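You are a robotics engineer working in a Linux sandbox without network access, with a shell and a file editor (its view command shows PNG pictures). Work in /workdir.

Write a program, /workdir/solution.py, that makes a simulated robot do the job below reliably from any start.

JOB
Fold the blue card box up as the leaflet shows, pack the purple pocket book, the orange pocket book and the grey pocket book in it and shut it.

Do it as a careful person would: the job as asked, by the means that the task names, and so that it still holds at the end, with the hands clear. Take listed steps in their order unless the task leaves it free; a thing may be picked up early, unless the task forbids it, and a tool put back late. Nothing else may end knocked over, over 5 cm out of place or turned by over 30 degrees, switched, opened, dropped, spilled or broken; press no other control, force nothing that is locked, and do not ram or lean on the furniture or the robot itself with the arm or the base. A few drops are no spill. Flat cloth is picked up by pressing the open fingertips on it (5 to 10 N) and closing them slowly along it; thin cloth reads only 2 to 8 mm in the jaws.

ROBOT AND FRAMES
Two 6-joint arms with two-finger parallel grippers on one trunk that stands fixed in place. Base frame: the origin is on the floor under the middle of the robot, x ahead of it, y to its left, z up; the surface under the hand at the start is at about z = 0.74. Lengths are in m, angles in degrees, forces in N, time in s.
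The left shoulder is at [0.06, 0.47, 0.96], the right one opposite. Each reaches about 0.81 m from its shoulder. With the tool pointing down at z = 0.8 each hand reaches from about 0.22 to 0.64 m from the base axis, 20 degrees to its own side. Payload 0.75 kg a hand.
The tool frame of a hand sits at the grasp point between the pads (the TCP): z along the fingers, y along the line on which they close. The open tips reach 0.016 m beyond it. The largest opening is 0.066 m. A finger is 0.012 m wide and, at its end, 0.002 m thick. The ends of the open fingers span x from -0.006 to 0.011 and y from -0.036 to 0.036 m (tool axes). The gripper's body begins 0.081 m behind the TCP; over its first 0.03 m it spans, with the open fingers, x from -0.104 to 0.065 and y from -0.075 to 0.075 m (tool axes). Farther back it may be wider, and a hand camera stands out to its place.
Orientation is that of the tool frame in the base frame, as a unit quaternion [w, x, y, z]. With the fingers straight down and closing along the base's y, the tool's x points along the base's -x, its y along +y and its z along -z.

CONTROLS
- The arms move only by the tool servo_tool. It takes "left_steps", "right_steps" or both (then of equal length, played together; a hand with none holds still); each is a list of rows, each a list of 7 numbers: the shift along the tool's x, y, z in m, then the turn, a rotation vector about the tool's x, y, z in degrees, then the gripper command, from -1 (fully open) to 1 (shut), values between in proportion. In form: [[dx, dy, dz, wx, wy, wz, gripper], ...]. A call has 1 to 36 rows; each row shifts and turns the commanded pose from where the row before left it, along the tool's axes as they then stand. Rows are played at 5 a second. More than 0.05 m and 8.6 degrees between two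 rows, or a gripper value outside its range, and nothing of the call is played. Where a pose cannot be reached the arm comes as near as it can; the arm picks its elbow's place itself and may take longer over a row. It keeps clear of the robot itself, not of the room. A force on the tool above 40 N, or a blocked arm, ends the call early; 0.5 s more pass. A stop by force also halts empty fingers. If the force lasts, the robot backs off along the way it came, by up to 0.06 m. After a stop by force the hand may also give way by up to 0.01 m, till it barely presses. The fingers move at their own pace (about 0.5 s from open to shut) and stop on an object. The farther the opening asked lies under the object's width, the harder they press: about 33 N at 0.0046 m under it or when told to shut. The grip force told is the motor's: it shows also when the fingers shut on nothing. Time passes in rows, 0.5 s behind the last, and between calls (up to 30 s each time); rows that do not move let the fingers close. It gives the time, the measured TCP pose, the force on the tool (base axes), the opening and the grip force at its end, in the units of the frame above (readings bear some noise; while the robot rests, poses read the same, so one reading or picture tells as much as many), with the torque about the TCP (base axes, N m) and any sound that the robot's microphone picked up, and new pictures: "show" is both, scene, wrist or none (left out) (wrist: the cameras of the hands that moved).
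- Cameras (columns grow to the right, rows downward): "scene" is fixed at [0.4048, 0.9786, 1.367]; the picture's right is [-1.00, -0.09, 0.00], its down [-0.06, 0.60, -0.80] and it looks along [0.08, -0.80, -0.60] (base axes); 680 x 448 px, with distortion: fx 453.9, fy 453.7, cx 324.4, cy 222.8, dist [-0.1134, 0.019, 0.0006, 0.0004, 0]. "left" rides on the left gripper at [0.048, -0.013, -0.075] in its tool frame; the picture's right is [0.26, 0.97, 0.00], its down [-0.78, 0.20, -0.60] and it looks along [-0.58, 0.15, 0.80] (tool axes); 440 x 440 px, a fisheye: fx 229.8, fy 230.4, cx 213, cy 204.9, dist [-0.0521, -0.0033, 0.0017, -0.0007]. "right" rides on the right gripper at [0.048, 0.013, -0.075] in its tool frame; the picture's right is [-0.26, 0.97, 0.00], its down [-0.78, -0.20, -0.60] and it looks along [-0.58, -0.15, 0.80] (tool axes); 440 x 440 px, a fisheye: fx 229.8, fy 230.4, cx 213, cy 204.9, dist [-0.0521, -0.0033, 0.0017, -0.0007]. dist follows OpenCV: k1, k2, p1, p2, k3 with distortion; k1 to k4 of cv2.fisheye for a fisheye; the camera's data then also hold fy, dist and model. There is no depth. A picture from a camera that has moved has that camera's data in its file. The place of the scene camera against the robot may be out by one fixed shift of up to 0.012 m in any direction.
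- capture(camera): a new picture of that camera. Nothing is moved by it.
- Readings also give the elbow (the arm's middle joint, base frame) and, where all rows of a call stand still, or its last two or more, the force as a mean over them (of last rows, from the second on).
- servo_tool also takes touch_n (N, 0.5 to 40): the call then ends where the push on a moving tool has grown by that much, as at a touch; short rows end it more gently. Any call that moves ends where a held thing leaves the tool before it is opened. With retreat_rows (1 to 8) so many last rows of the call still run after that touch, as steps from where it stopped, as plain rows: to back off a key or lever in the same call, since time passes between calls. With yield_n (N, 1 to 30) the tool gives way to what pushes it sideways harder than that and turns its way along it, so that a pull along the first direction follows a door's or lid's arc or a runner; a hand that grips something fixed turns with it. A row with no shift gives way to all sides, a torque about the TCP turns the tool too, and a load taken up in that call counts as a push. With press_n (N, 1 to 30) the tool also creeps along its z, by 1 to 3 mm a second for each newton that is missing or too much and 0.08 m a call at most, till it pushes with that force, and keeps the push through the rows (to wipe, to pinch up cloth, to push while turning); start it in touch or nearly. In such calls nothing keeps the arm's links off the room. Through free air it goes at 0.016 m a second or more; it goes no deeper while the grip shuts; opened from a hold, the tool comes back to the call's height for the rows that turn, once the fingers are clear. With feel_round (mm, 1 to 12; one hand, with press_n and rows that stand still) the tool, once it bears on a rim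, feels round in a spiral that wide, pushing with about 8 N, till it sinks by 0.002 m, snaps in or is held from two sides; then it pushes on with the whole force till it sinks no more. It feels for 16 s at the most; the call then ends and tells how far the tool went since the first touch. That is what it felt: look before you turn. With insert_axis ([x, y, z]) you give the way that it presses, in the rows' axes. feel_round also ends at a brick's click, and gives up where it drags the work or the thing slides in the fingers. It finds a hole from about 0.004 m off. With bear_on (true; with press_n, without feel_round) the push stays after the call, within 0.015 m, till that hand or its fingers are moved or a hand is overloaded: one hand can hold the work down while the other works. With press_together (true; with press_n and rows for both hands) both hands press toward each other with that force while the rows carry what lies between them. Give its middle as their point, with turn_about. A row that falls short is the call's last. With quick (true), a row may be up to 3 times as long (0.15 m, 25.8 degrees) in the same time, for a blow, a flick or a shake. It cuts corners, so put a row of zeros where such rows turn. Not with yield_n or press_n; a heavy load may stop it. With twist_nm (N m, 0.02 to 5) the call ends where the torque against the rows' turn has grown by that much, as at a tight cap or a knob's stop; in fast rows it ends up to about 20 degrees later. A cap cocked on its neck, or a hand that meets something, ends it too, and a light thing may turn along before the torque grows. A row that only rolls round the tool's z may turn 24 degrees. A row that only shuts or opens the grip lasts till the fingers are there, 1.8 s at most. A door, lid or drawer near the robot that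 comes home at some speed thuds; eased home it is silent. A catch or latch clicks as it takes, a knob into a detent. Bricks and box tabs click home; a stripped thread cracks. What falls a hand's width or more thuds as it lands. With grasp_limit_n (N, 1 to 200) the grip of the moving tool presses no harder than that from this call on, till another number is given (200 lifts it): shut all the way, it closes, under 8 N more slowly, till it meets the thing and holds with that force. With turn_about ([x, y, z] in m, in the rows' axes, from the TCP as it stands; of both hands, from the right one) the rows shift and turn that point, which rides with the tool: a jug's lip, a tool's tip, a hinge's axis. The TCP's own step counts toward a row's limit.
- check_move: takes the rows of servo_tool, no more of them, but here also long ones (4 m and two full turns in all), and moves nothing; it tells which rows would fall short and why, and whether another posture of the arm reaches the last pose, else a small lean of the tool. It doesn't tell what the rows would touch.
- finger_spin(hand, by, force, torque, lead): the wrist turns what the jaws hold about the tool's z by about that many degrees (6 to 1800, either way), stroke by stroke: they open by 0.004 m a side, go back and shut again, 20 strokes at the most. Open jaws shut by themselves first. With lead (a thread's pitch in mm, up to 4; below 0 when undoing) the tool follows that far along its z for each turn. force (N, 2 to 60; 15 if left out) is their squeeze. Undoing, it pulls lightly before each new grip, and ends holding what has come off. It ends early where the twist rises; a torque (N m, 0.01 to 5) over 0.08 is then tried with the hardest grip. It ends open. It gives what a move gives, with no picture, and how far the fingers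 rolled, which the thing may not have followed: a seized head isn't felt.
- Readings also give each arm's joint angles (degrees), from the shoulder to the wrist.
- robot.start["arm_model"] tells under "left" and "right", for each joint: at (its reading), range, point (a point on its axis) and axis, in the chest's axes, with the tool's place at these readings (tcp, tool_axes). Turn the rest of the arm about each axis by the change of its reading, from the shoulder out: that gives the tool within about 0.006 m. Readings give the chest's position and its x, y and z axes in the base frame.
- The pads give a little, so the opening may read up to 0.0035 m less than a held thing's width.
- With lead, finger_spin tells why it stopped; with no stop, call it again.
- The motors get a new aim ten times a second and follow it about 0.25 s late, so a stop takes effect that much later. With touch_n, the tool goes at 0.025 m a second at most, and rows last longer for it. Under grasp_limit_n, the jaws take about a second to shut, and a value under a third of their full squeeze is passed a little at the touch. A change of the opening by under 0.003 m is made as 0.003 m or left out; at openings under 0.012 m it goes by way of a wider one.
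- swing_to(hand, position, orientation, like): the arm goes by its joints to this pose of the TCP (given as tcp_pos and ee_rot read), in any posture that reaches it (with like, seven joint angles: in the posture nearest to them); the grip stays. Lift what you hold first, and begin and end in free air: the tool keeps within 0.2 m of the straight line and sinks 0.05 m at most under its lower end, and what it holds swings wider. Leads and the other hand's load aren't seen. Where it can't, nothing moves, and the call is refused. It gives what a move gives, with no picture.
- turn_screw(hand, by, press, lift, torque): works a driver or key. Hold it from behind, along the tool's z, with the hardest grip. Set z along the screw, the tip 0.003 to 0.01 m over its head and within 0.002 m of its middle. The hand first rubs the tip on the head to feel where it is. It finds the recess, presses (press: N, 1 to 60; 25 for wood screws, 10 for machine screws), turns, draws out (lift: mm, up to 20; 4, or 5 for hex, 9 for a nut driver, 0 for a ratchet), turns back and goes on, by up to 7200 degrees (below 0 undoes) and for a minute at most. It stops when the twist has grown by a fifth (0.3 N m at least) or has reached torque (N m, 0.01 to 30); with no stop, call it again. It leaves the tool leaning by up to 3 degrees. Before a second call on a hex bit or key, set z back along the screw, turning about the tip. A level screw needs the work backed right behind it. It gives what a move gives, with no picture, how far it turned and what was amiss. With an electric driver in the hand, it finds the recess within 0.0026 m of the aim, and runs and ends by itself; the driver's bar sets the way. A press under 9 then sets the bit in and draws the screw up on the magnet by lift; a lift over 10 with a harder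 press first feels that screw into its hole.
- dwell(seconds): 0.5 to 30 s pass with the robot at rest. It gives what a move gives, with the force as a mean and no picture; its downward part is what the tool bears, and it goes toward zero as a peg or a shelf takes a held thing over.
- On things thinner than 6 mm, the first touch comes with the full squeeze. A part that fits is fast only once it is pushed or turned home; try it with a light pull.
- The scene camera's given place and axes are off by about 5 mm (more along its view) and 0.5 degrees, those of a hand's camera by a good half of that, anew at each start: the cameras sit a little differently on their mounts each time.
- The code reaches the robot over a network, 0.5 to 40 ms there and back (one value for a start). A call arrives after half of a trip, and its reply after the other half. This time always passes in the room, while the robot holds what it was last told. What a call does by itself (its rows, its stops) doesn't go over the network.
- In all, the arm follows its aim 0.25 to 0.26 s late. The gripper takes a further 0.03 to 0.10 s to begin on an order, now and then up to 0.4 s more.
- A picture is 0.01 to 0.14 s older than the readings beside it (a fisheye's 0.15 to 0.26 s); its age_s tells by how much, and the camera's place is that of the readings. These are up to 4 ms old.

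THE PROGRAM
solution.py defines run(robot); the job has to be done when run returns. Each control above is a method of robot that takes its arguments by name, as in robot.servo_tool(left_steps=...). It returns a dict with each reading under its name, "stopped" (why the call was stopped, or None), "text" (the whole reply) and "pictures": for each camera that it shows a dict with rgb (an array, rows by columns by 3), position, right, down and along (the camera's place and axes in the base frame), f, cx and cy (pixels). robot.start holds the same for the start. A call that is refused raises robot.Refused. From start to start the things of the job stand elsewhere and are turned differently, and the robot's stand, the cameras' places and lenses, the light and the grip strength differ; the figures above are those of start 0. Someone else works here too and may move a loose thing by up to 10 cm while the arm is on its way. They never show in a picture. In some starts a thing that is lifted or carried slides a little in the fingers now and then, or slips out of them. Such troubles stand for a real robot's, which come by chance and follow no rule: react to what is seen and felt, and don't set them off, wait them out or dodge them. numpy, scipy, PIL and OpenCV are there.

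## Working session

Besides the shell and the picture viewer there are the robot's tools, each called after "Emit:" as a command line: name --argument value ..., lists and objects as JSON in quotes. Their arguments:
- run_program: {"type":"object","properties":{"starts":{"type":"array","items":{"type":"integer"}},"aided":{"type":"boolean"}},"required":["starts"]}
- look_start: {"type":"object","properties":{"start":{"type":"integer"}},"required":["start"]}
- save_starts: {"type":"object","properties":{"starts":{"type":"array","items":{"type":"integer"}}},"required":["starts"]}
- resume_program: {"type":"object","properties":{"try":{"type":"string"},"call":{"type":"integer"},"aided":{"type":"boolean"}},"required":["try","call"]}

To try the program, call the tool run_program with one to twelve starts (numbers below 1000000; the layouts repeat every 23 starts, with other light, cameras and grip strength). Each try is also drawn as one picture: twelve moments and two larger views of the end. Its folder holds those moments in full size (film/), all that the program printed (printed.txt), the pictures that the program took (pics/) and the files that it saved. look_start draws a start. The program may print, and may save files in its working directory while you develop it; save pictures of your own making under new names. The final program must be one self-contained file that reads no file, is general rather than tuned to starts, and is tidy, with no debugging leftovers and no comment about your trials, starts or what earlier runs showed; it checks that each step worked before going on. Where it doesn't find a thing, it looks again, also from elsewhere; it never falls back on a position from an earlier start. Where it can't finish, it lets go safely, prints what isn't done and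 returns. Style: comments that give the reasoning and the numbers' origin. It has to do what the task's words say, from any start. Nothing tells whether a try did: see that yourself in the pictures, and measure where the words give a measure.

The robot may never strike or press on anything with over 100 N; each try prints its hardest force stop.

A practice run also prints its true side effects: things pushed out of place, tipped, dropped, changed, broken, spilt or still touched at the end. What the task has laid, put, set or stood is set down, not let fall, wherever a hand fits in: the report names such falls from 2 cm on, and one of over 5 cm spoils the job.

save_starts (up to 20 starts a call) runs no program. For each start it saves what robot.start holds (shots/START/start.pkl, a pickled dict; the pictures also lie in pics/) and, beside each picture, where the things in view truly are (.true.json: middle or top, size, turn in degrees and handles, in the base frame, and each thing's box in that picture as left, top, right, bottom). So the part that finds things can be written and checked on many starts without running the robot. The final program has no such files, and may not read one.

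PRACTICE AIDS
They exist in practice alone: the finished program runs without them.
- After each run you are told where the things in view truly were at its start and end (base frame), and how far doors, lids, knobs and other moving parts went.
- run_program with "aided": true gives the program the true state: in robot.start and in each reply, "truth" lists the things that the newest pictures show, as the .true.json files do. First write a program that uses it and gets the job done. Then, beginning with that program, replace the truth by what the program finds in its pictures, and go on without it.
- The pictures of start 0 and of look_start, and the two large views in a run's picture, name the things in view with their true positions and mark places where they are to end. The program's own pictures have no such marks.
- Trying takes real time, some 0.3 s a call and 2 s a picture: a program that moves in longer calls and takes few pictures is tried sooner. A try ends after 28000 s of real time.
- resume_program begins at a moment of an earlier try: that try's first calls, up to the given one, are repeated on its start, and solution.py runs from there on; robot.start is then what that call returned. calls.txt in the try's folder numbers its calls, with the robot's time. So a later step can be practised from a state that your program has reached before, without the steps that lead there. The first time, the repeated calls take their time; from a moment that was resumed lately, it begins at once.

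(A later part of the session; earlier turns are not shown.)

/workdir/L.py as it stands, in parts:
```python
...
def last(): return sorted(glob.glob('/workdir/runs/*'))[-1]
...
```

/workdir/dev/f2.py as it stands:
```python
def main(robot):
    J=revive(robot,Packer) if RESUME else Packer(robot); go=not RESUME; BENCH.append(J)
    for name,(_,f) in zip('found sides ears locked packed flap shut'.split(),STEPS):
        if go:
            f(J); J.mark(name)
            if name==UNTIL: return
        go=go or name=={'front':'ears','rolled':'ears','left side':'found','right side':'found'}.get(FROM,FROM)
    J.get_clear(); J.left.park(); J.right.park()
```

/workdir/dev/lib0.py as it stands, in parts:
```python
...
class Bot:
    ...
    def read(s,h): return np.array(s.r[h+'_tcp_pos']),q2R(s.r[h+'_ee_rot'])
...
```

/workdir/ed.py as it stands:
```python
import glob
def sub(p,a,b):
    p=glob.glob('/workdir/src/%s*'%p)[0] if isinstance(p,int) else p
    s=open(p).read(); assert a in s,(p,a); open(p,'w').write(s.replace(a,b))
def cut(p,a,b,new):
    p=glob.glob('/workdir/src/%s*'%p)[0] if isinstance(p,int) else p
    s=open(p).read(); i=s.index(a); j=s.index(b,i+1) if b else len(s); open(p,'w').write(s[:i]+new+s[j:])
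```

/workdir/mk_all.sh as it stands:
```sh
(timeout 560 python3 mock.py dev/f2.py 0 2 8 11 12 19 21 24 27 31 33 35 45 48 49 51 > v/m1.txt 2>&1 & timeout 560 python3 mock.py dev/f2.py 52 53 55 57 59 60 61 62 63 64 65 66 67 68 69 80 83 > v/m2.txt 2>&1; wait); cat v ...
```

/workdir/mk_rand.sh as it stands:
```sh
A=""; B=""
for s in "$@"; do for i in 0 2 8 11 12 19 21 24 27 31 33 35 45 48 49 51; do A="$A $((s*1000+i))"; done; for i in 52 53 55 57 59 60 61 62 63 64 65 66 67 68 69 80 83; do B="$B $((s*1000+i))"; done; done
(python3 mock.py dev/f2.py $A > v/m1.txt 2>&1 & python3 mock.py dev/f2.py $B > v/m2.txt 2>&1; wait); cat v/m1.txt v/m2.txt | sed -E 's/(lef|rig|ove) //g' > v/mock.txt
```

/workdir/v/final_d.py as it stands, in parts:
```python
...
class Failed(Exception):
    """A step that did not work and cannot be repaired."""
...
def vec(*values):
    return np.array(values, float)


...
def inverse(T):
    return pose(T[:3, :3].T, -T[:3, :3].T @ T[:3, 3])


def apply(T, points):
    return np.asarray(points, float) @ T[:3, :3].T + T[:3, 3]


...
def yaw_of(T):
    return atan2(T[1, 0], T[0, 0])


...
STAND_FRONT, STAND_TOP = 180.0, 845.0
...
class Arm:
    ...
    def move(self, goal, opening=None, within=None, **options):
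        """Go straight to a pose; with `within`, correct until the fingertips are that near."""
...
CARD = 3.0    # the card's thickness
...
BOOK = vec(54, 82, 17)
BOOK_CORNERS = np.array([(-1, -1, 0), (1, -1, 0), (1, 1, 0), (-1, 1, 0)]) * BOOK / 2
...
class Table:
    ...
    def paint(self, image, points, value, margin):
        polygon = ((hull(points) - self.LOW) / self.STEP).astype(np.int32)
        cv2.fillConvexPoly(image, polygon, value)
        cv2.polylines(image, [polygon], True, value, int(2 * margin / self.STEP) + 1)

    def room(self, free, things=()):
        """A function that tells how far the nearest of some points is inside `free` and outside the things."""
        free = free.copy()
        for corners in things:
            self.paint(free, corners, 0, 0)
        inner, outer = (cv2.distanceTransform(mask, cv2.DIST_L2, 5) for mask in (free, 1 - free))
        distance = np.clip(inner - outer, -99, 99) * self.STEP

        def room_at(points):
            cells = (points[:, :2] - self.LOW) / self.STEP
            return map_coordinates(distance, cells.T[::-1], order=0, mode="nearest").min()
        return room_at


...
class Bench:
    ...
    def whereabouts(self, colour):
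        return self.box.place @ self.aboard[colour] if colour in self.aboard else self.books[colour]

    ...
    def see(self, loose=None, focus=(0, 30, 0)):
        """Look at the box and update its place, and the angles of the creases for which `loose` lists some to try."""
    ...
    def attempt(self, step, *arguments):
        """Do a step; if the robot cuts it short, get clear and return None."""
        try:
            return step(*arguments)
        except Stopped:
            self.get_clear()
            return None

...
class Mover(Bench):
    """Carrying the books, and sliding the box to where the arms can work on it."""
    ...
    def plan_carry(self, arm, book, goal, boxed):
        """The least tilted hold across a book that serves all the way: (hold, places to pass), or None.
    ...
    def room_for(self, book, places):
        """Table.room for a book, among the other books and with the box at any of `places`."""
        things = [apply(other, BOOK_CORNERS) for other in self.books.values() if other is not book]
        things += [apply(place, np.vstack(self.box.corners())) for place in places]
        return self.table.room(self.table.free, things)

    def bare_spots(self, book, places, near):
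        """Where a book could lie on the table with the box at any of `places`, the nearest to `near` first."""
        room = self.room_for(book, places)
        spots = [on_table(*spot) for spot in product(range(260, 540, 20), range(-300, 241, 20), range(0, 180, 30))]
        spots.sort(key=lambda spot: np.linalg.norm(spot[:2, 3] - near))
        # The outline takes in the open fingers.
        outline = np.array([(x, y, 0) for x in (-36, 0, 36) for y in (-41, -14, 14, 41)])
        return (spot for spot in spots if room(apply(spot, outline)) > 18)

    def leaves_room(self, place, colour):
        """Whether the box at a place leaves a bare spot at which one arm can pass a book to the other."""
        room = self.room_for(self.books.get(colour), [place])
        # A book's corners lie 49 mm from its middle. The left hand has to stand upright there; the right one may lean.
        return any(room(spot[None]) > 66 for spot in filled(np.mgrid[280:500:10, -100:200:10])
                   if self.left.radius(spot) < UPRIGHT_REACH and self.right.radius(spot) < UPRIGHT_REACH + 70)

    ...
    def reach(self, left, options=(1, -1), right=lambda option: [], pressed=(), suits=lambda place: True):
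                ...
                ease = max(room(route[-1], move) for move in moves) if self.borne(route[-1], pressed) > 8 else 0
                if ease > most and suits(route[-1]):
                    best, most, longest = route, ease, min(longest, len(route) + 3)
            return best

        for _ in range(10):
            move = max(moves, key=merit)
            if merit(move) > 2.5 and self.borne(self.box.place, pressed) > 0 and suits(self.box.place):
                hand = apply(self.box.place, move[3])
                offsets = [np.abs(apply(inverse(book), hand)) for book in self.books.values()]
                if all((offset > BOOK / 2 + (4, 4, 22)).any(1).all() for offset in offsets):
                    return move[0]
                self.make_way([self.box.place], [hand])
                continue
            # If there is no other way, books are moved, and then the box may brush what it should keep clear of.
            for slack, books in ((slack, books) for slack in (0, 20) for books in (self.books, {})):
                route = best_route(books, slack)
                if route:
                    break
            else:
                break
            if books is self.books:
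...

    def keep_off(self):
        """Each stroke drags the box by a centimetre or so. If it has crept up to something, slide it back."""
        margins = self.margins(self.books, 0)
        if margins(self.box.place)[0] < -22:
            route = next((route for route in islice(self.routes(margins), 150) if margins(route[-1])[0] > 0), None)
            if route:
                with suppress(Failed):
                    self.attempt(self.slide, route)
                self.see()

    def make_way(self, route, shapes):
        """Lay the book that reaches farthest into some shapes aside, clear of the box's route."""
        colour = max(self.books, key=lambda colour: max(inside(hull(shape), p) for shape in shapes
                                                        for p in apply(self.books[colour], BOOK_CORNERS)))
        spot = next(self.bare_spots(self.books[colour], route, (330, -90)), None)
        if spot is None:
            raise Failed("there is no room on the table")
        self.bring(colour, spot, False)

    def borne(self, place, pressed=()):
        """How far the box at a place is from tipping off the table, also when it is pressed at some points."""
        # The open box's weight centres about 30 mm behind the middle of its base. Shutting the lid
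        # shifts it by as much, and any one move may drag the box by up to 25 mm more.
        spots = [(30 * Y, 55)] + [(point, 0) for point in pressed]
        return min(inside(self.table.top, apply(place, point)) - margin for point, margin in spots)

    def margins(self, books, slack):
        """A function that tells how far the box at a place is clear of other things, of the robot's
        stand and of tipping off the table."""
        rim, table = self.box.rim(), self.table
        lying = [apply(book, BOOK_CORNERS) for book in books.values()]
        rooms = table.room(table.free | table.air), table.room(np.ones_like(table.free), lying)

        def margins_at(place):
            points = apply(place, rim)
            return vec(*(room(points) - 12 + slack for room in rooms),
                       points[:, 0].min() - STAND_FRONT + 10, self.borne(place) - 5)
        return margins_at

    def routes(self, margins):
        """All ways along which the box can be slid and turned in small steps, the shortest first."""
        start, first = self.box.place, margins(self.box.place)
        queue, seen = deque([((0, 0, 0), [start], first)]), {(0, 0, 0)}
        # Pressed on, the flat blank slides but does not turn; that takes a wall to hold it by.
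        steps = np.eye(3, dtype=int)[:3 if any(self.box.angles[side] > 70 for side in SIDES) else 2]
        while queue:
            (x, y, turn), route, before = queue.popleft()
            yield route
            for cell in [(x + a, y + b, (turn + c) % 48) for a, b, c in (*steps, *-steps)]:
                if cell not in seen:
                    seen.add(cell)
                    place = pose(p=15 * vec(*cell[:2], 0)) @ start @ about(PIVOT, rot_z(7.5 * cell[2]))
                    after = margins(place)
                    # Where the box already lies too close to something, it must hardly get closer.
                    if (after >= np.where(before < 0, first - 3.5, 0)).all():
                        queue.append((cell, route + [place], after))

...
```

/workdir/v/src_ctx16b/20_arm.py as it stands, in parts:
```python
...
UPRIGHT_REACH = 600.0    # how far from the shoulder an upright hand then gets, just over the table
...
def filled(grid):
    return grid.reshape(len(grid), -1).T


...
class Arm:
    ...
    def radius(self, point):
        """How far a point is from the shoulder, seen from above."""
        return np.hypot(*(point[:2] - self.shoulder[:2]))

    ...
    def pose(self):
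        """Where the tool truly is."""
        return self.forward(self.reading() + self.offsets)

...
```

```bash
cd /workdir && PYTHONPATH=. python3 - <<'E'
from ed import *
cut(50,"    def room(self, free, things=()):",None,'''    def rooms(self, free, things=()):
        """A function that tells how far the nearest of some points is from each obstacle: from each
        of the things, and from each patch that is not `free`."""
        free = free.copy()
        for corners in things:
            self.paint(free, corners, 0, 0)
        outside, nearest = cv2.distanceTransformWithLabels(free, cv2.DIST_L2, 5)
        distance = np.clip(outside - cv2.distanceTransform(1 - free, cv2.DIST_L2, 5), -99, 99)
        obstacles = nearest.max() + 1

        def rooms_at(points):
            columns, rows = np.round((points[:, :2] - self.LOW) / self.STEP).astype(int).T
            cells, least = np.ravel_multi_index((rows, columns), free.shape, "clip"), np.full(obstacles, 99.0)
            np.minimum.at(least, nearest.flat[cells], distance.flat[cells].astype(float))
            return least * self.STEP
        return rooms_at

    def room(self, free, things=()):
        """The same for the nearest obstacle alone."""
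        rooms = self.rooms(free, things)
        return lambda points: rooms(points).min()


''')
cut(65,"    def margins(self, books, slack):","    def routes(",'''    def margins(self, books, slack):
        """A function that tells how far the box at a place is clear of the robot's stand, of tipping
        off the table, and then of each thing on it."""
        rim, table = self.box.rim(), self.table
        rooms = table.rooms(table.free | table.air, [apply(book, BOOK_CORNERS) for book in books.values()])

        def margins_at(place):
            points = apply(place, rim)
            return vec(points[:, 0].min() - STAND_FRONT + 10, self.borne(place) - 5, *(rooms(points) - 12 + slack))
        return margins_at

''')
cut(65,"    def keep_off(self):","    def make_way(",'''    def meets_book(self, points):
        """Whether any of some points in the box frame is beside a book on the table, or just over it."""
        offsets = [np.abs(apply(inverse(book) @ self.box.place, points)) for book in self.books.values()]
        return any((offset < BOOK / 2 + (4, 4, 22)).all(1).any() for offset in offsets)

    def keep_off(self):
        """Each stroke drags the box by a centimetre or so. If it has crept up to something, slide it back."""
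        margins = self.margins(self.books, 0)
        # Things other than the books are blurred in the map, so the box may reach 10 mm into their patches.
        if self.meets_book(self.box.rim()) or margins(self.box.place)[2:].min() < -22:
            routes = (route for route in islice(self.routes(margins), 150) if margins(route[-1])[2:].min() > 0)
            for route in islice(routes, 1):
                with suppress(Failed):
                    self.attempt(self.slide, route)
                self.see()

''')
sub(65,'''                hand = apply(self.box.place, move[3])
                offsets = [np.abs(apply(inverse(book), hand)) for book in self.books.values()]
                if all((offset > BOOK / 2 + (4, 4, 22)).any(1).all() for offset in offsets):
                    return move[0]
                self.make_way([self.box.place], [hand])
''','''                if not self.meets_book(move[3]):
                    return move[0]
                self.make_way([self.box.place], [apply(self.box.place, move[3])])
''')
E
sh mk_rand.sh 1 2; grep -E "FAILED|Traceback|@" v/mock.txt | cut -c1-400; grep -o '>' v/mock.txt | wc -l; grep '!' v/mock.txt | sed -E 's/^([0-9]+) [^!]*/\1 /'; for f in v/mock_before12.txt v/mock.txt; do grep -oE ' c[0-9]+ ' $f | tr -d 'c ' | awk '{s+=$1}END{print s}'; done
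```

```text
491
1000 !creep-any=12 
1002 !creep-small=6 !creep-any=6 
1008 !slide-small=6 !slide-any=6 !creep-small=6 !creep-any=6 
1012 !creep-small=10 !creep-any=10 !slide-small=12 !slide-any=12 
1031 !creep-small=4 !creep-any=4 !slide-small=6 !slide-any=6 
1045 !creep-any=9 !slide-any=6 
1049 !slide-book=6 !creep-any=12 
1051 !creep-any=14 !slide-any=14 
2000 !creep-any=17 !slide-any=12 
2008 !slide-small=9 !slide-any=9 !creep-small=6 !creep-any=6 
2011 !creep-small=4 !creep-any=4 
2024 !creep-any=6 
2031 !slide-small=6 !slide-any=6 !creep-small=4 !creep-any=4 
2033 !slide-book=3 
2045 !creep-small=6 !creep-any=23 !slide-small=9 !slide-any=9 
2048 !creep-any=14 !slide-any=9 
2049 !slide-any=9 !creep-book=5 !creep-any=18 
1052 !creep-any=9 !slide-any=9 
1055 !creep-any=13 !slide-any=6 
1057 !creep-book=3 
1061 !creep-small=8 !creep-any=12 
1063 !creep-any=9 !slide-any=6 
1066 !slide-any=6 
1069 !creep-any=23 !slide-any=10 
1080 !creep-small=4 !creep-any=4 
2055 !creep-any=18 !slide-any=12 
2059 !creep-any=8 
2061 !creep-small=8 !creep-any=8 
2063 !creep-any=21 !slide-any=12 
2069 !creep-any=8 
491
477
```

```bash
cd /workdir && sh mk_rand.sh 3 4 5 6 7 8; cp v/mock.txt v/mock_3_8.txt; grep -E "FAILED|Traceback|@|book=" v/mock.txt | cut -c1-400
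```

```text
Still running in the background as job /tmp/bash_jobs.1000/3ecfea96da0c (pid 19438).
```

```bash
cd /workdir && cat /tmp/bash_jobs.1000/3ecfea96da0c/stdout; wc -l v/mock.txt; grep -oE '!(slide|creep)-small=[0-9]+' v/mock.txt | sort | uniq -c | sort -t= -k2 -n | tail -8
```

```text
3024 643s c4 >403,292,-65 ear >417,280,-58 MOV FAILED [699. 111.]a book lies out of reach lock_front/attempt/roll/hold/reach/make_way/bring/attempt/draw_in
4011 1379s c8 >392,355,-110 >401,369,-126 >398,398,-149 ear >413,393,-146 MOV cal MOV car >392,208,-104 loc >403,241,-117 cal car cal car cal pac >306,239,-119 >289,220,-90 fla >335,179,-68 shu !slide-book=4 
5011 1463s c9 >379,337,-109 >415,364,-130 >402,334,-105 ear >446,390,-131 >432,365,-127 cal car >409,194,-106 >408,184,-99 loc >421,251,-118 cal cal car cal car cal pac >374,323,-119 >388,367,-155 fla >342,235,-81 shu !creep-any=12 !slide-book=4 
7049 1357s c6 >437,269,-74 ear >436,280,-67 >376,240,-101 MOV cal MOV cal loc cal cal car cal pac >347,272,-105 >352,300,-112 >354,299,-110 >352,244,-67 fla >342,166,-67 pus shu !slide-any=6 !creep-book=4 !creep-any=6 
8002 921s c11 >429,255,-82 cal MOV car >416,253,-75 ear >390,211,-101 loc >410,233,-121 dra dra dra dra dra dra dra MOV dra dra FAILED [ 306. -403.]a book lies out of reach pack/bring/attempt/draw_in
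8011 1463s c9 >398,370,-116 >403,392,-145 ear >402,390,-142 cal car >391,199,-105 MOV cal loc >409,254,-114 cal cal cal car cal car cal pac >326,269,-114 >326,210,-75 fla >343,200,-74 shu !creep-book=6 
6052 1283s c7 >386,370,-58 ear >405,368,-57 >385,245,-97 cal loc cal cal MOV cal cal pac >309,238,-95 fla >340,203,-75 shu !slide-book=6 
7057 1500s c10 >379,353,-107 >391,367,-125 >417,400,-151 ear cal car MOV car MOV car >389,217,-102 loc >412,241,-120 cal cal cal cal car cal car cal cal pac >326,260,-122 >307,206,-81 fla >340,189,-73 shu !creep-book=4 
8052 1345s c7 >386,353,-52 >413,341,-48 ear >388,245,-99 MOV cal loc cal cal >413,261,-112 cal cal cal cal pac >335,276,-114 >328,229,-78 fla >344,202,-74 shu !slide-book=5 
8061 1350s c7 ear >406,353,-68 >421,351,-69 >377,220,-100 cal loc >391,254,-102 car cal >390,263,-104 cal MOV cal cal cal pac >331,275,-106 >347,205,-67 fla shu !creep-small=8 !creep-any=8 !slide-book=3 !slide-small=8 !slide-any=8 
8067 1455s c8 >508,314,100 cal >452,353,124 ear >381,310,-108 >381,212,-101 loc MOV car cal cal cal cal >382,221,-117 car MOV cal pac >352,294,-121 >325,202,-72 fla >336,187,-71 pus shu !creep-book=3 
198 v/mock.txt
      3 !creep-small=8
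      4 !slide-small=8
      3 !slide-small=9
      4 !creep-small=9
      1 !creep-small=10
      3 !slide-small=12
      1 !creep-small=13
      1 !creep-small=15
```

```bash
cd /workdir && cat > dev/x2.py <<'E'
exec(open('dev/f2.py').read())
def draw_in(self,colour):
    book=self.whereabouts(colour); goal=self.box.place@pose(p=(-55,8,CARD))
    print(colour,{k:(v[:2,3].round(),round(yaw_of(v))) for k,v in self.books.items()},self.aboard.keys(),self.box.place[:2,3],yaw_of(self.box.place))
    arms=(self.left,self.right)
    print('first',[a.name for a in arms if self.plan_carry(a,book,book,False)],'second',[a.name for a in arms if self.plan_carry(a,goal,goal,True)], self.leaves_room(self.box.place,colour))
    room=self.room_for(book,[self.box.place])
    print([(s[:2],round(self.left.radius(s)),round(self.right.radius(s))) for s in filled(np.mgrid[280:500:10, -100:200:10]) if room(s[None])>66 and self.left.radius(s)<UPRIGHT_REACH and self.right.radius(s)<UPRIGHT_REACH+70],UPRIGHT_REACH)
    for s in self.bare_spots(book,[self.box.place],(380,40)):
        if self.left.radius(s[:3,3])<640: print(s[:2,3],round(yaw_of(s)),round(self.left.radius(s[:3,3])),bool(self.plan_carry(self.left,pose(p=12*Y)@s,goal,True)),bool(self.plan_carry(self.right,book,s,False)))
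    im=np.repeat((self.table.free*150+self.table.air*60)[...,None],3,2).astype(np.uint8).copy()
    for b in self.books.values(): self.table.paint(im,apply(b,BOOK_CORNERS),(0,0,255) if b is book else (0,200,255),0)
    for k in self.box.corners(): self.table.paint(im,apply(self.box.place,k),(255,0,0),0)
    cv2.imwrite('v/a.png',cv2.resize(np.rot90(im)[:,::-1],None,fx=2,fy=2))
    raise Failed('x')
Mover.draw_in=draw_in
E
python3 mock.py dev/x2.py 8002; grep -n "sign" src/20_arm.py | head
```

```text
purple {'orange': (array([ 412., -165.]), 147), 'grey': (array([361.,  -1.]), 104), 'purple': (array([ 300., -160.]), 0)} dict_keys([]) [409.22 232.13] -121.09413186509252
first ['left', 'right'] second ['left'] True
[(array([300,  80]), 458, 600)] 600.0
8002 808s c4 >429,255,-82 ove lef cal MOV car ove rig rig >416,253,-75 rig lef lef ear ove ove >390,211,-101 loc >410,233,-121 FAILED [ 298. -218.]x pack/bring/attempt/draw_in
64:        self.sign = 1 if name == "right" else -1
65:        self.shoulder = vec(60, -470 * self.sign, 960)
85:        turret = rot_z(self.sign * q[0])
89:        rolled = forearm @ rot_z(self.sign * q[3])
90:        R = rolled @ rot_y(q[4]) @ rot_z(self.sign * q[5])
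91:        joint_axes = np.array([self.sign * Z, turret[:, 1], turret[:, 1],
92:                               self.sign * forearm[:, 2], rolled[:, 1], self.sign * R[:, 2]])
109:        roll, spin = self.sign * atan2(M[1, 2], M[0, 2]), self.sign * atan2(M[2, 1], -M[2, 0])
110:        first = [self.sign * yaw, upper - CRANK, fore - upper + CRANK]
193:                self.heading = np.where(moves, np.sign(change), self.heading)
```

View /workdir/v/a.png

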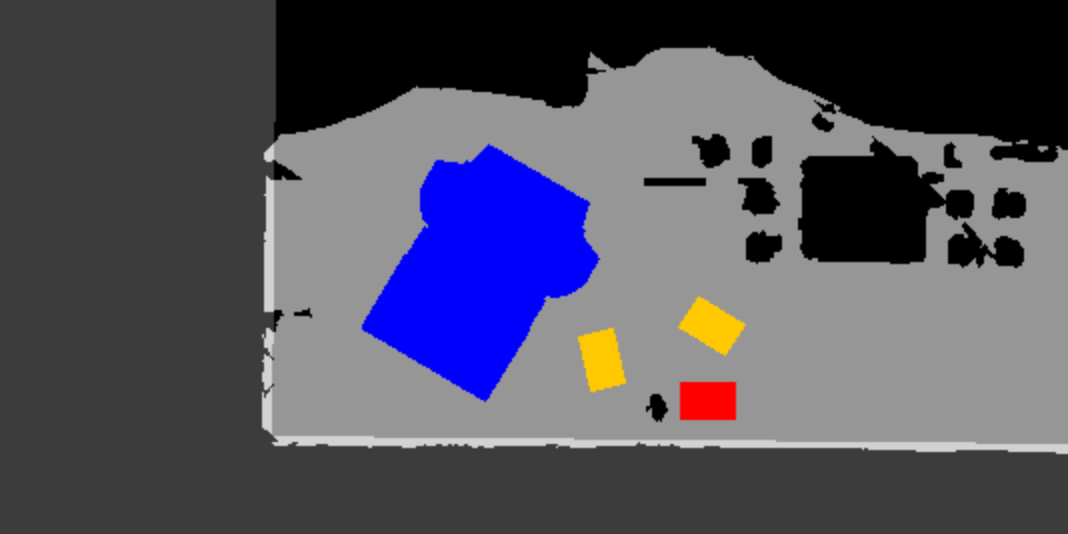

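```bash
cd /workdir && PYTHONPATH=. python3 - <<'E'
from ed import *
sub(65,'''        # The outline takes in the open fingers.
''','''        # The outline takes in the open fingers. Tight spots come last.
''')
sub(65,"return (spot for spot in spots if room(apply(spot, outline)) > 18)","return (spot for least in (18, 8) for spot in spots if room(apply(spot, outline)) > least)")
E
python3 mock.py dev/f2.py 8002 | sed -E 's/(lef|rig|ove) //g'; python3 mock.py dev/x2.py 3024 | head -3
```

```text
8002 1542s c10 >429,255,-82 cal MOV car >416,253,-75 ear >390,211,-101 loc >410,233,-121 cal cal cal cal cal car MOV cal cal cal cal >428,237,-126 cal cal pac >337,274,-131 >375,316,-168 fla >361,294,-138 >342,185,-71 shu 
purple {'orange': (array([549.,  -5.]), 117), 'grey': (array([ 325., -138.]), 23), 'purple': (array([699., 111.]), 81)} dict_keys([]) [456.55 297.01] -59.76118862526926
first [] second ['left'] True
[(array([320, 130]), 428, 654), (array([320, 140]), 420, 663), (array([330,  60]), 491, 595), (array([330,  70]), 483, 604), (array([330,  80]), 474, 613), (array([330,  90]), 466, 622), (array([330, 100]), 458, 631), (array([330, 110]), 450, 640), (array([330, 120]), 442, 649), (array([330, 130]), 434, 658), (array([330, 140]), 426, 667), (array([340,  60]), 496, 599), (array([340,  70]), 488, 608), (array([340,  80]), 480, 617), (array([340,  90]), 472, 626), (array([340, 100]), 464, 635), (array([340, 110]), 456, 644), (array([340, 120]), 448, 653), (array([340, 130]), 440, 662), (array([350,  60]), 502, 604), (array([350,  70]), 494, 613), (array([350,  80]), 486, 622), (array([350,  90]), 478, 631), (array([350, 100]), 470, 640), (array([350, 110]), 462, 648), (array([350, 120]), 455, 657), (array([350, 130]), 447, 666), (array([360,  50]), 516, 600), (array([360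,  60]), 508, 609), (array([360,  70]), 500, 618), (array([360,  80]), 492, 626), (array([360,  90]), 484, 635), (array([360, 100]), 476, 644), (array([360, 110]), 469, 653), (array([360, 120]), 461, 662), (array([370,  40]), 530, 597), (array([370,  50]), 522, 605), (array([370,  60]), 514, 614), (array([370,  70]), 506, 623), (array([370,  80]), 498, 631), (array([370,  90]), 490, 640), (array([370, 100]), 483, 649), (array([370, 110]), 475, 658), (array([370, 120]), 468, 666), (array([380,  40]), 536, 602), (array([380,  50]), 528, 611), (array([380,  60]), 520, 619), (array([380,  70]), 512, 628), (array([380,  80]), 504, 636), (array([380,  90]), 497, 645), (array([380, 100]), 489, 654), (array([380, 110]), 482, 662), (array([390,  20]), 558, 591), (array([390,  30]), 550, 599), (array([390,  40]), 542, 607), (array([390,  50]), 534, 616), (array([390,  60]), 526, 624), (array([390,  70]), 519, 633), (array([390,  80]), 511, 641), (array([390,  90]), 503, 650), (array([390, 100]), 496, 659), (array([400, -20]), 596, 564), (array([400, -10]), 588, 572), (array([400,   0]), 580, 580), (array([400,  10]), 572, 588), (array([400,  20]), 564, 596), (array([400,  30]), 556, 605), (array([400,  40]), 548, 613), (array([400,  50]), 540, 621), (array([400,  60]), 533, 630), (array([400,  70]), 525, 638), (array([400,  80]), 517, 647), (array([400,  90]), 510, 655), (array([410, -10]), 594, 578), (array([410,   0]), 586, 586), (array([410,  10]), 578, 594), (array([410,  20]), 570, 602), (array([410,  30]), 562, 610), (array([410,  40]), 554, 619), (array([410,  50]), 547, 627), (array([410,  60]), 539, 635), (array([410,  70]), 532, 644), (array([410,  80]), 524, 652), (array([410,  90]), 517, 660), (array([420,   0]), 592, 592), (array([420,  10]), 584, 600), (array([420,  20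]), 576, 608), (array([420,  30]), 569, 616), (array([420,  40]), 561, 624), (array([420,  50]), 553, 632), (array([420,  60]), 546, 641), (array([420,  70]), 538, 649), (array([420,  80]), 531, 657), (array([420,  90]), 523, 666), (array([430,   0]), 598, 598), (array([430,  10]), 590, 606), (array([430,  20]), 583, 614), (array([430,  30]), 575, 622), (array([430,  40]), 567, 630), (array([430,  50]), 560, 638), (array([430,  60]), 552, 646), (array([430,  70]), 545, 655), (array([430,  80]), 538, 663), (array([440,  40]), 574, 636), (array([440,  50]), 566, 644), (array([440,  60]), 559, 652), (array([440,  70]), 552, 660), (array([440,  80]), 545, 669), (array([450,  50]), 573, 650), (array([450,  60]), 566, 658), (array([450,  70]), 559, 666), (array([460,  60]), 573, 664)] 600.0Traceback (most recent call last):
  File "/workdir/mock.py", line 86, in <module>
    try: main(r)
         ~~~~^^^
  File "<string>", line 5, in main
  File "<string>", line 2123, in lock_front
  File "<string>", line 1352, in attempt
  File "<string>", line 2022, in roll
  File "<string>", line 1985, in hold
  File "<string>", line 1589, in reach
  File "<string>", line 1616, in make_way
  File "<string>", line 1521, in bring
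  File "<string>", line 1352, in attempt
  File "<string>", line 10, in draw_in
BrokenPipeError: [Errno 32] Broken pipe
```

View /workdir/v/a.png

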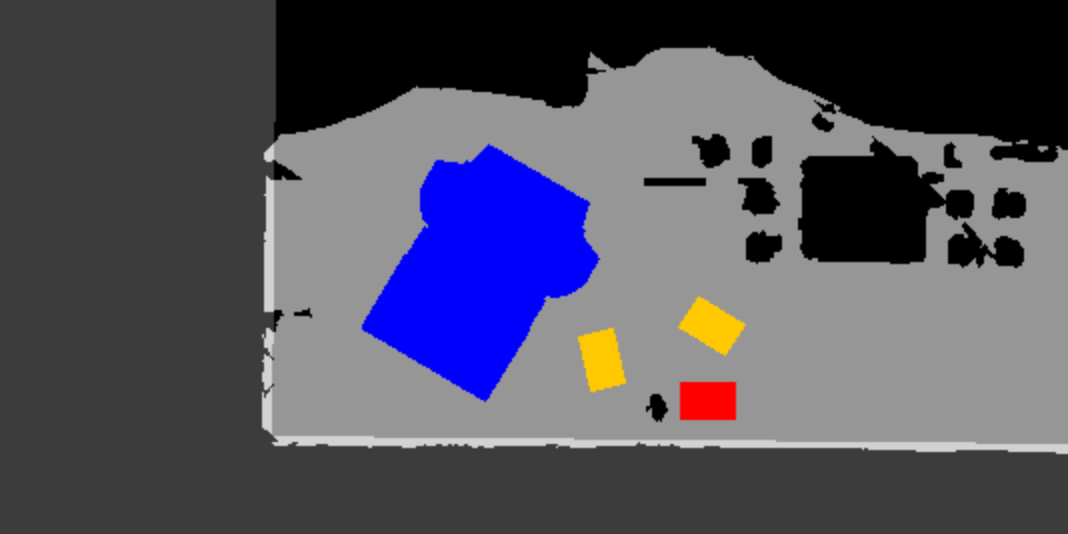

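```bash
cd /workdir && sh mk_all.sh; grep -cE "FAILED|Traceback|@" v/mock.txt; wc -l v/mock.txt; python3 fin.py && cp solution.py v/final_e.py && rm -rf v/src_ctx17 && cp -r src v/src_ctx17 && diff v/final_d.py solution.py; python3 -c "import solution"
```

```text
0
33 v/mock.txt
2335 lines; (120, 0) (130, 0) (140, 0) (150, 0)
1086,1087c1086,1088
<     def room(self, free, things=()):
<         """A function that tells how far the nearest of some points is inside `free` and outside the things."""
---
>     def rooms(self, free, things=()):
>         """A function that tells how far the nearest of some points is from each obstacle: from each
>         of the things, and from each patch that is not `free`."""
1091,1092c1092,1101
<         inner, outer = (cv2.distanceTransform(mask, cv2.DIST_L2, 5) for mask in (free, 1 - free))
<         distance = np.clip(inner - outer, -99, 99) * self.STEP
---
>         outside, nearest = cv2.distanceTransformWithLabels(free, cv2.DIST_L2, 5)
>         distance = np.clip(outside - cv2.distanceTransform(1 - free, cv2.DIST_L2, 5), -99, 99)
>         obstacles = nearest.max() + 1
> 
>         def rooms_at(points):
>             columns, rows = np.round((points[:, :2] - self.LOW) / self.STEP).astype(int).T
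>             cells, least = np.ravel_multi_index((rows, columns), free.shape, "clip"), np.full(obstacles, 99.0)
>             np.minimum.at(least, nearest.flat[cells], distance.flat[cells].astype(float))
>             return least * self.STEP
>         return rooms_at
1094,1097c1103,1106
<         def room_at(points):
<             cells = (points[:, :2] - self.LOW) / self.STEP
<             return map_coordinates(distance, cells.T[::-1], order=0, mode="nearest").min()
<         return room_at
---
>     def room(self, free, things=()):
>         """The same for the nearest obstacle alone."""
>         rooms = self.rooms(free, things)
>         return lambda points: rooms(points).min()
1404c1413
<         # The outline takes in the open fingers.
---
>         # The outline takes in the open fingers. Tight spots come last.
1406c1415
<         return (spot for spot in spots if room(apply(spot, outline)) > 18)
---
>         return (spot for least in (18, 8) for spot in spots if room(apply(spot, outline)) > least)
1557,1559c1566
<                 hand = apply(self.box.place, move[3])
<                 offsets = [np.abs(apply(inverse(book), hand)) for book in self.books.values()]
<                 if all((offset > BOOK / 2 + (4, 4, 22)).any(1).all() for offset in offsets):
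---
>                 if not self.meets_book(move[3]):
1561c1568
<                 self.make_way([self.box.place], [hand])
---
>                 self.make_way([self.box.place], [apply(self.box.place, move[3])])
1576a1584,1588
>     def meets_book(self, points):
>         """Whether any of some points in the box frame is beside a book on the table, or just over it."""
>         offsets = [np.abs(apply(inverse(book) @ self.box.place, points)) for book in self.books.values()]
>         return any((offset < BOOK / 2 + (4, 4, 22)).all(1).any() for offset in offsets)
> 
1580,1582c1592,1595
<         if margins(self.box.place)[0] < -22:
<             route = next((route for route in islice(self.routes(margins), 150) if margins(route[-1])[0] > 0), None)
<             if route:
---
>         # Things other than the books are blurred in the map, so the box may reach 10 mm into their patches.
>         if self.meets_book(self.box.rim()) or margins(self.box.place)[2:].min() < -22:
>             routes = (route for route in islice(self.routes(margins), 150) if margins(route[-1])[2:].min() > 0)
>             for route in islice(routes, 1):
1604,1605c1617,1618
<         """A function that tells how far the box at a place is clear of other things, of the robot's
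<         stand and of tipping off the table."""
---
>         """A function that tells how far the box at a place is clear of the robot's stand, of tipping
>         off the table, and then of each thing on it."""
1607,1608c1620
<         lying = [apply(book, BOOK_CORNERS) for book in books.values()]
<         rooms = table.room(table.free | table.air), table.room(np.ones_like(table.free), lying)
---
>         rooms = table.rooms(table.free | table.air, [apply(book, BOOK_CORNERS) for book in books.values()])
1612,1613c1624
<             return vec(*(room(points) - 12 + slack for room in rooms),
<                        points[:, 0].min() - STAND_FRONT + 10, self.borne(place) - 5)
---
>             return vec(points[:, 0].min() - STAND_FRONT + 10, self.borne(place) - 5, *(rooms(points) - 12 + slack))
```

Emit:
run_program --starts '[151,152,153,154,155,156,157,158,159,160,161,162]'

```text
start 151: the program ran to its end; ended at 1750 s after 1030 calls; force stops 0; side effects: none; picture: runs/108_start151/film.png
truly, at the start (base frame, m): blue card box middle [0.465, 0.32, 0.741], turned -75.0 degrees; purple pocket book middle [0.555, 0.058, 0.748], turned 29.0 degrees; blue card box inside top [0.466, 0.321, 0.743], turned -75.0 degrees; orange pocket book middle [0.42, 0.051, 0.748], turned 103.0 degrees; grey pocket book middle [0.446, -0.092, 0.748], turned 93.0 degrees; letter i block middle [0.272, -0.062, 0.752], turned -86.0 degrees; blue card box left front ear middle [0.344, 0.423, 0.741], turned to -0.0 degrees (shut 90.0, open 0.0); blue card box left side middle [0.431, 0.446, 0.741], turned to 0.0 degrees (shut 90.0, open 0.0); blue card box front wall middle [0.379, 0.298, 0.741], turned to -0.0 degrees (shut 90.0, open 0.0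); blue card box wall top middle [0.353, 0.291, 0.741], turned to -0.0 degrees (shut 90.0, open 0.0); blue card box inner wall middle [0.327, 0.284, 0.741], turned to -0.0 degrees (shut 90.0, open 0.0); blue card box left back ear middle [0.516, 0.469, 0.741], turned to 0.0 degrees (shut 90.0, open 0.0); blue card box back wall middle [0.55, 0.343, 0.741], turned to -0.0 degrees (shut 90.0, open 0.0); blue card box right front ear middle [0.411, 0.171, 0.741], turned to -0.0 degrees (shut 90.0, open 0.0); blue card box right side middle [0.498, 0.194, 0.741], turned to 0.0 degrees (shut 90.0, open 0.0); blue card box left lid wing middle [0.602, 0.48, 0.741], turned to 0.0 degrees (shut 90.0, open 0.0)
truly, at the end (base frame, m): blue card box inside top [0.339, 0.258, 0.743], turned -72.0 degrees; blue card box left lid wing middle [0.31, 0.356, 0.772], turned to 88.3 degrees (shut 90.0, open 0.0); blue card box left side middle [0.305, 0.358, 0.766], turned to 90.6 degrees (shut 90.0, open 0.0); blue card box lid middle [0.344, 0.259, 0.79], turned to 92.5 degrees (shut 90.0, open 0.0); blue card box wall top middle [0.279, 0.239, 0.789], turned to 94.9 degrees (shut 90.0, open 0.0); blue card box lid flap middle [0.286, 0.241, 0.77], turned to 86.5 degrees (shut 90.0, open 0.0); blue card box back wall middle [0.399, 0.277, 0.766], turned to 87.3 degrees (shut 90.0, open 0.0); blue card box inner wall middle [0.282, 0.24, 0.765], turned to 84.9 degrees (shut 90.0, open 0.0); blue card box front wall middle [0.276, 0.238, 0.766], turned to 89.5 degrees (shut 90.0, open 0.0); iron type frame middle [0.546, -0.386, 0.75], turned -95.0 degrees; blue card box right lid wing middle [0.372, 0.161, 0.772], turned to 88.1 degrees (shut 90.0, open 0.0); blue card box right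 side middle [0.369, 0.156, 0.766], turned to 90.5 degrees (shut 90.0, open 0.0); letter r block middle [0.499, -0.231, 0.752], turned -94.0 degrees
truly, parts that move: blue card box left front ear turns from 90 (shut) to 0 (open) degrees: -0 at the start, -65.6 to 150.4 on the way, 89.6 at the end; blue card box left side turns from 90 (shut) to 0 (open) degrees: 0 at the start, 0 to 156.9 on the way, 90.6 at the end; blue card box front wall turns from 90 (shut) to 0 (open) degrees: -0 at the start, -0.1 to 90.5 on the way, 89.5 at the end; blue card box wall top turns from 90 (shut) to 0 (open) degrees: -0 at the start, -0 to 140.2 on the way, 94.9 at the end; blue card box inner wall turns from 90 (shut) to 0 (open) degrees: -0 at the start, -1.2 to 110.1 on the way, 84.9 at the end; blue card box left back ear turns from 90 (shut) to 0 (open) degrees: 0 at the start, -65.6 to 149 on the way, 89.4 at the end; blue card box back wall turns from 90 (shut) to 0 (open) degrees: -0 at the start, -0.6 to 90.5 on the way, 87.3 at the end; blue card box right front ear turns from 90 (shut) to 0 (open) degrees: -0 at the start, -69.1 to 152.6 on the way, 89.6 at the end

start 152: the program ran to its end; ended at 1912 s after 1133 calls; force stops 0; side effects: none; picture: runs/108_start152/film.png
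truly, at the start (base frame, m): blue card box middle [0.425, 0.301, 0.741], turned 73.0 degrees; purple pocket book middle [0.338, 0.038, 0.748], turned 99.0 degrees; blue card box inside top [0.424, 0.301, 0.743], turned 73.0 degrees; orange pocket book middle [0.564, -0.091, 0.748], turned -144.0 degrees; grey pocket book middle [0.414, -0.266, 0.748], turned 4.0 degrees; letter i block middle [0.303, -0.101, 0.752], turned -78.0 degrees; blue card box front wall middle [0.51, 0.276, 0.741], turned to -0.0 degrees (shut 90.0, open 0.0); blue card box wall top middle [0.536, 0.268, 0.741], turned to -0.0 degrees (shut 90.0, open 0.0); blue card box back wall middle [0.341, 0.326, 0.741], turned to -0.0 degrees (shut 90.0, open 0.0); blue card box inner wall middle [0.562, 0.26, 0.741], turned to -0.0 degrees (shut 90.0, open 0.0); blue card box left side middle [0.388, 0.176, 0.741], turned to 0.0 degrees (shut 90.0, open 0.0); blue card box right side middle [0.462, 0.426, 0.741], turned to 0.0 degrees (shut 90.0, open 0.0); blue card box left front ear middle [0.474, 0.15, 0.741], turned to -0.0 degrees (shut 90.0, open 0.0); blue card box right front ear middle [0.549, 0.4, 0.741], turned to -0.0 degrees (shut 90.0, open 0.0); blue card box left back ear middle [0.304, 0.201, 0.741], turned to 0.0 degrees (shut 90.0, open 0.0); blue card box right back ear middle [0.378, 0.451, 0.741], turned to 0.0 degrees (shut 90.0, open 0.0)
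truly, at the end (base frame, m): blue card box inside top [0.325, 0.199, 0.743], turned -75.0 degrees; blue card box left lid wing middle [0.301, 0.298, 0.769], turned to 92.4 degrees (shut 90.0, open 0.0); blue card box left side middle [0.295, 0.301, 0.766], turned to 90.4 degrees (shut 90.0, open 0.0); blue card box lid middle [0.33, 0.2, 0.787], turned to 94.8 degrees (shut 90.0, open 0.0); blue card box wall top middle [0.264, 0.182, 0.789], turned to 94.7 degrees (shut 90.0, open 0.0); blue card box back wall middle [0.386, 0.216, 0.766], turned to 87.5 degrees (shut 90.0, open 0.0); blue card box lid flap middle [0.272, 0.185, 0.765], turned to 84.8 degrees (shut 90.0, open 0.0); blue card box inner wall middle [0.268, 0.183, 0.765], turned to 84.5 degrees (shut 90.0, open 0.0); blue card box front wall middle [0.261, 0.182, 0.766], turned to 89.4 degrees (shut 90.0, open 0.0)
truly, parts that move: blue card box front wall turns from 90 (shut) to 0 (open) degrees: -0 at the start, -0.1 to 90.6 on the way, 89.4 at the end; blue card box wall top turns from 90 (shut) to 0 (open) degrees: -0 at the start, -0 to 140.9 on the way, 94.7 at the end; blue card box back wall turns from 90 (shut) to 0 (open) degrees: -0 at the start, -0.7 to 90.5 on the way, 87.5 at the end; blue card box inner wall turns from 90 (shut) to 0 (open) degrees: -0 at the start, -1 to 109.5 on the way, 84.5 at the end; blue card box left side turns from 90 (shut) to 0 (open) degrees: 0 at the start, 0 to 156.5 on the way, 90.4 at the end; blue card box right side turns from 90 (shut) to 0 (open) degrees: 0 at the start, 0 to 154.2 on the way, 90.9 at the end; blue card box left front ear turns from 90 (shut) to 0 (open) degrees: -0 at the start, -64 to 150.2 on the way, 89.6 at the end; blue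 card box right front ear turns from 90 (shut) to 0 (open) degrees: -0 at the start, -55.4 to 150.9 on the way, 89.6 at the end

start 153: the program ran to its end; ended at 704 s after 415 calls; force stops 0; side effects: none; picture: runs/108_start153/film.png
truly, at the start (base frame, m): blue card box middle [0.377, 0.317, 0.741], turned -68.0 degrees; purple pocket book middle [0.536, -0.058, 0.748], turned -52.0 degrees; blue card box inside top [0.378, 0.318, 0.743], turned -68.0 degrees; orange pocket book middle [0.344, -0.131, 0.748], turned -32.0 degrees; grey pocket book middle [0.377, 0.072, 0.748], turned -61.0 degrees; letter i block middle [0.295, -0.025, 0.752], turned -82.0 degrees; blue card box back wall middle [0.459, 0.35, 0.741], turned to -0.0 degrees (shut 90.0, open 0.0); blue card box front wall middle [0.295, 0.284, 0.741], turned to -0.0 degrees (shut 90.0, open 0.0); blue card box left side middle [0.328, 0.439, 0.741], turned to 0.0 degrees (shut 90.0, open 0.0); blue card box lid middle [0.536, 0.381, 0.741], turned to -0.0 degrees (shut 90.0, open 0.0); blue card box left back ear middle [0.41, 0.471, 0.741], turned to 0.0 degrees (shut 90.0, open 0.0); blue card box right side middle [0.425, 0.196, 0.741], turned to 0.0 degrees (shut 90.0, open 0.0); blue card box right back ear middle [0.507, 0.228, 0.741], turned to 0.0 degrees (shut 90.0, open 0.0); letter r block middle [0.534, -0.177, 0.752], turned -89.0 degrees; blue card box wall top middle [0.269, 0.274, 0.741], turned to -0.0 degrees (shut 90.0, open 0.0); blue card box right front ear middle [0.342, 0.163, 0.741], turned to -0.0 degrees (shut 90.0, open 0.0)
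truly, at the end (base frame, m): blue card box middle [0.389, 0.312, 0.742], turned -62.0 degrees; purple pocket book middle [0.536, -0.058, 0.748], turned -52.0 degrees; blue card box inside top [0.39, 0.313, 0.743], turned -62.0 degrees; orange pocket book middle [0.344, -0.131, 0.748], turned -32.0 degrees; grey pocket book middle [0.377, 0.072, 0.748], turned -61.0 degrees; blue card box left side middle [0.339, 0.405, 0.766], turned to 92.1 degrees (shut 90.0, open 0.0); blue card box left front ear middle [0.256, 0.38, 0.766], turned to -36.4 degrees (shut 90.0, open 0.0); blue card box left back ear middle [0.406, 0.41, 0.764], turned to 88.3 degrees (shut 90.0, open 0.0); blue card box left lid wing middle [0.485, 0.5, 0.742], turned to 0.2 degrees (shut 90.0, open 0.0); blue card box front wall middle [0.311, 0.27, 0.742], turned to 0.7 degrees (shut 90.0, open 0.0); blue card box back wall middle [0.467, 0.354, 0.742], turned to -0.0 degrees (shut 90.0, open 0.0); blue card box wall top middle [0.287, 0.257, 0.742], turned to 0.0 degrees (shut 90.0, open 0.0); blue card box inner wall middle [0.263, 0.244, 0.742], turned to -0.0 degrees (shut 90.0, open 0.0); blue card box right front ear middle [0.371, 0.215, 0.765], turned to 87.3 degrees (shut 90.0, open 0.0); blue card box right back ear middle [0.48, 0.272, 0.765], turned to 88.1 degrees (shut 90.0, open 0.0); blue card box lid middle [0.54, 0.393, 0.742], turned to -0.0 degrees (shut 90.0, open 0.0)
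truly, parts that move: blue card box back wall turns from 90 (shut) to 0 (open) degrees: -0 at the start, -0.6 to 1.8 on the way, -0 at the end; blue card box front wall turns from 90 (shut) to 0 (open) degrees: -0 at the start, -0 to 1.8 on the way, 0.7 at the end; blue card box left side turns from 90 (shut) to 0 (open) degrees: 0 at the start, 0 to 157.7 on the way, 92.1 at the end; blue card box lid turns from 90 (shut) to 0 (open) degrees: -0 at the start, -0.1 to 0.3 on the way, -0 at the end; blue card box left back ear turns from 90 (shut) to 0 (open) degrees: 0 at the start, -68.5 to 150.2 on the way, 88.3 at the end; blue card box right side turns from 90 (shut) to 0 (open) degrees: 0 at the start, 0 to 158.4 on the way, 91.9 at the end; blue card box right back ear turns from 90 (shut) to 0 (open) degrees: 0 at the start, -70.4 to 151 on the way, 88.1 at the end; blue card box wall top turns from 90 (shut) to 0 (open) degrees: -0 at the start, -0 to -0 on the way, 0 at the end
Gave up: the left front ear does not stay folded. Not done: turn in the ears, roll and lock the front wall, pack the books, fold the lid's wings and flap, shut the lid.

start 154: the program ran to its end; ended at 2271 s after 1316 calls; force stops 0; side effects: none; picture: runs/108_start154/film.png
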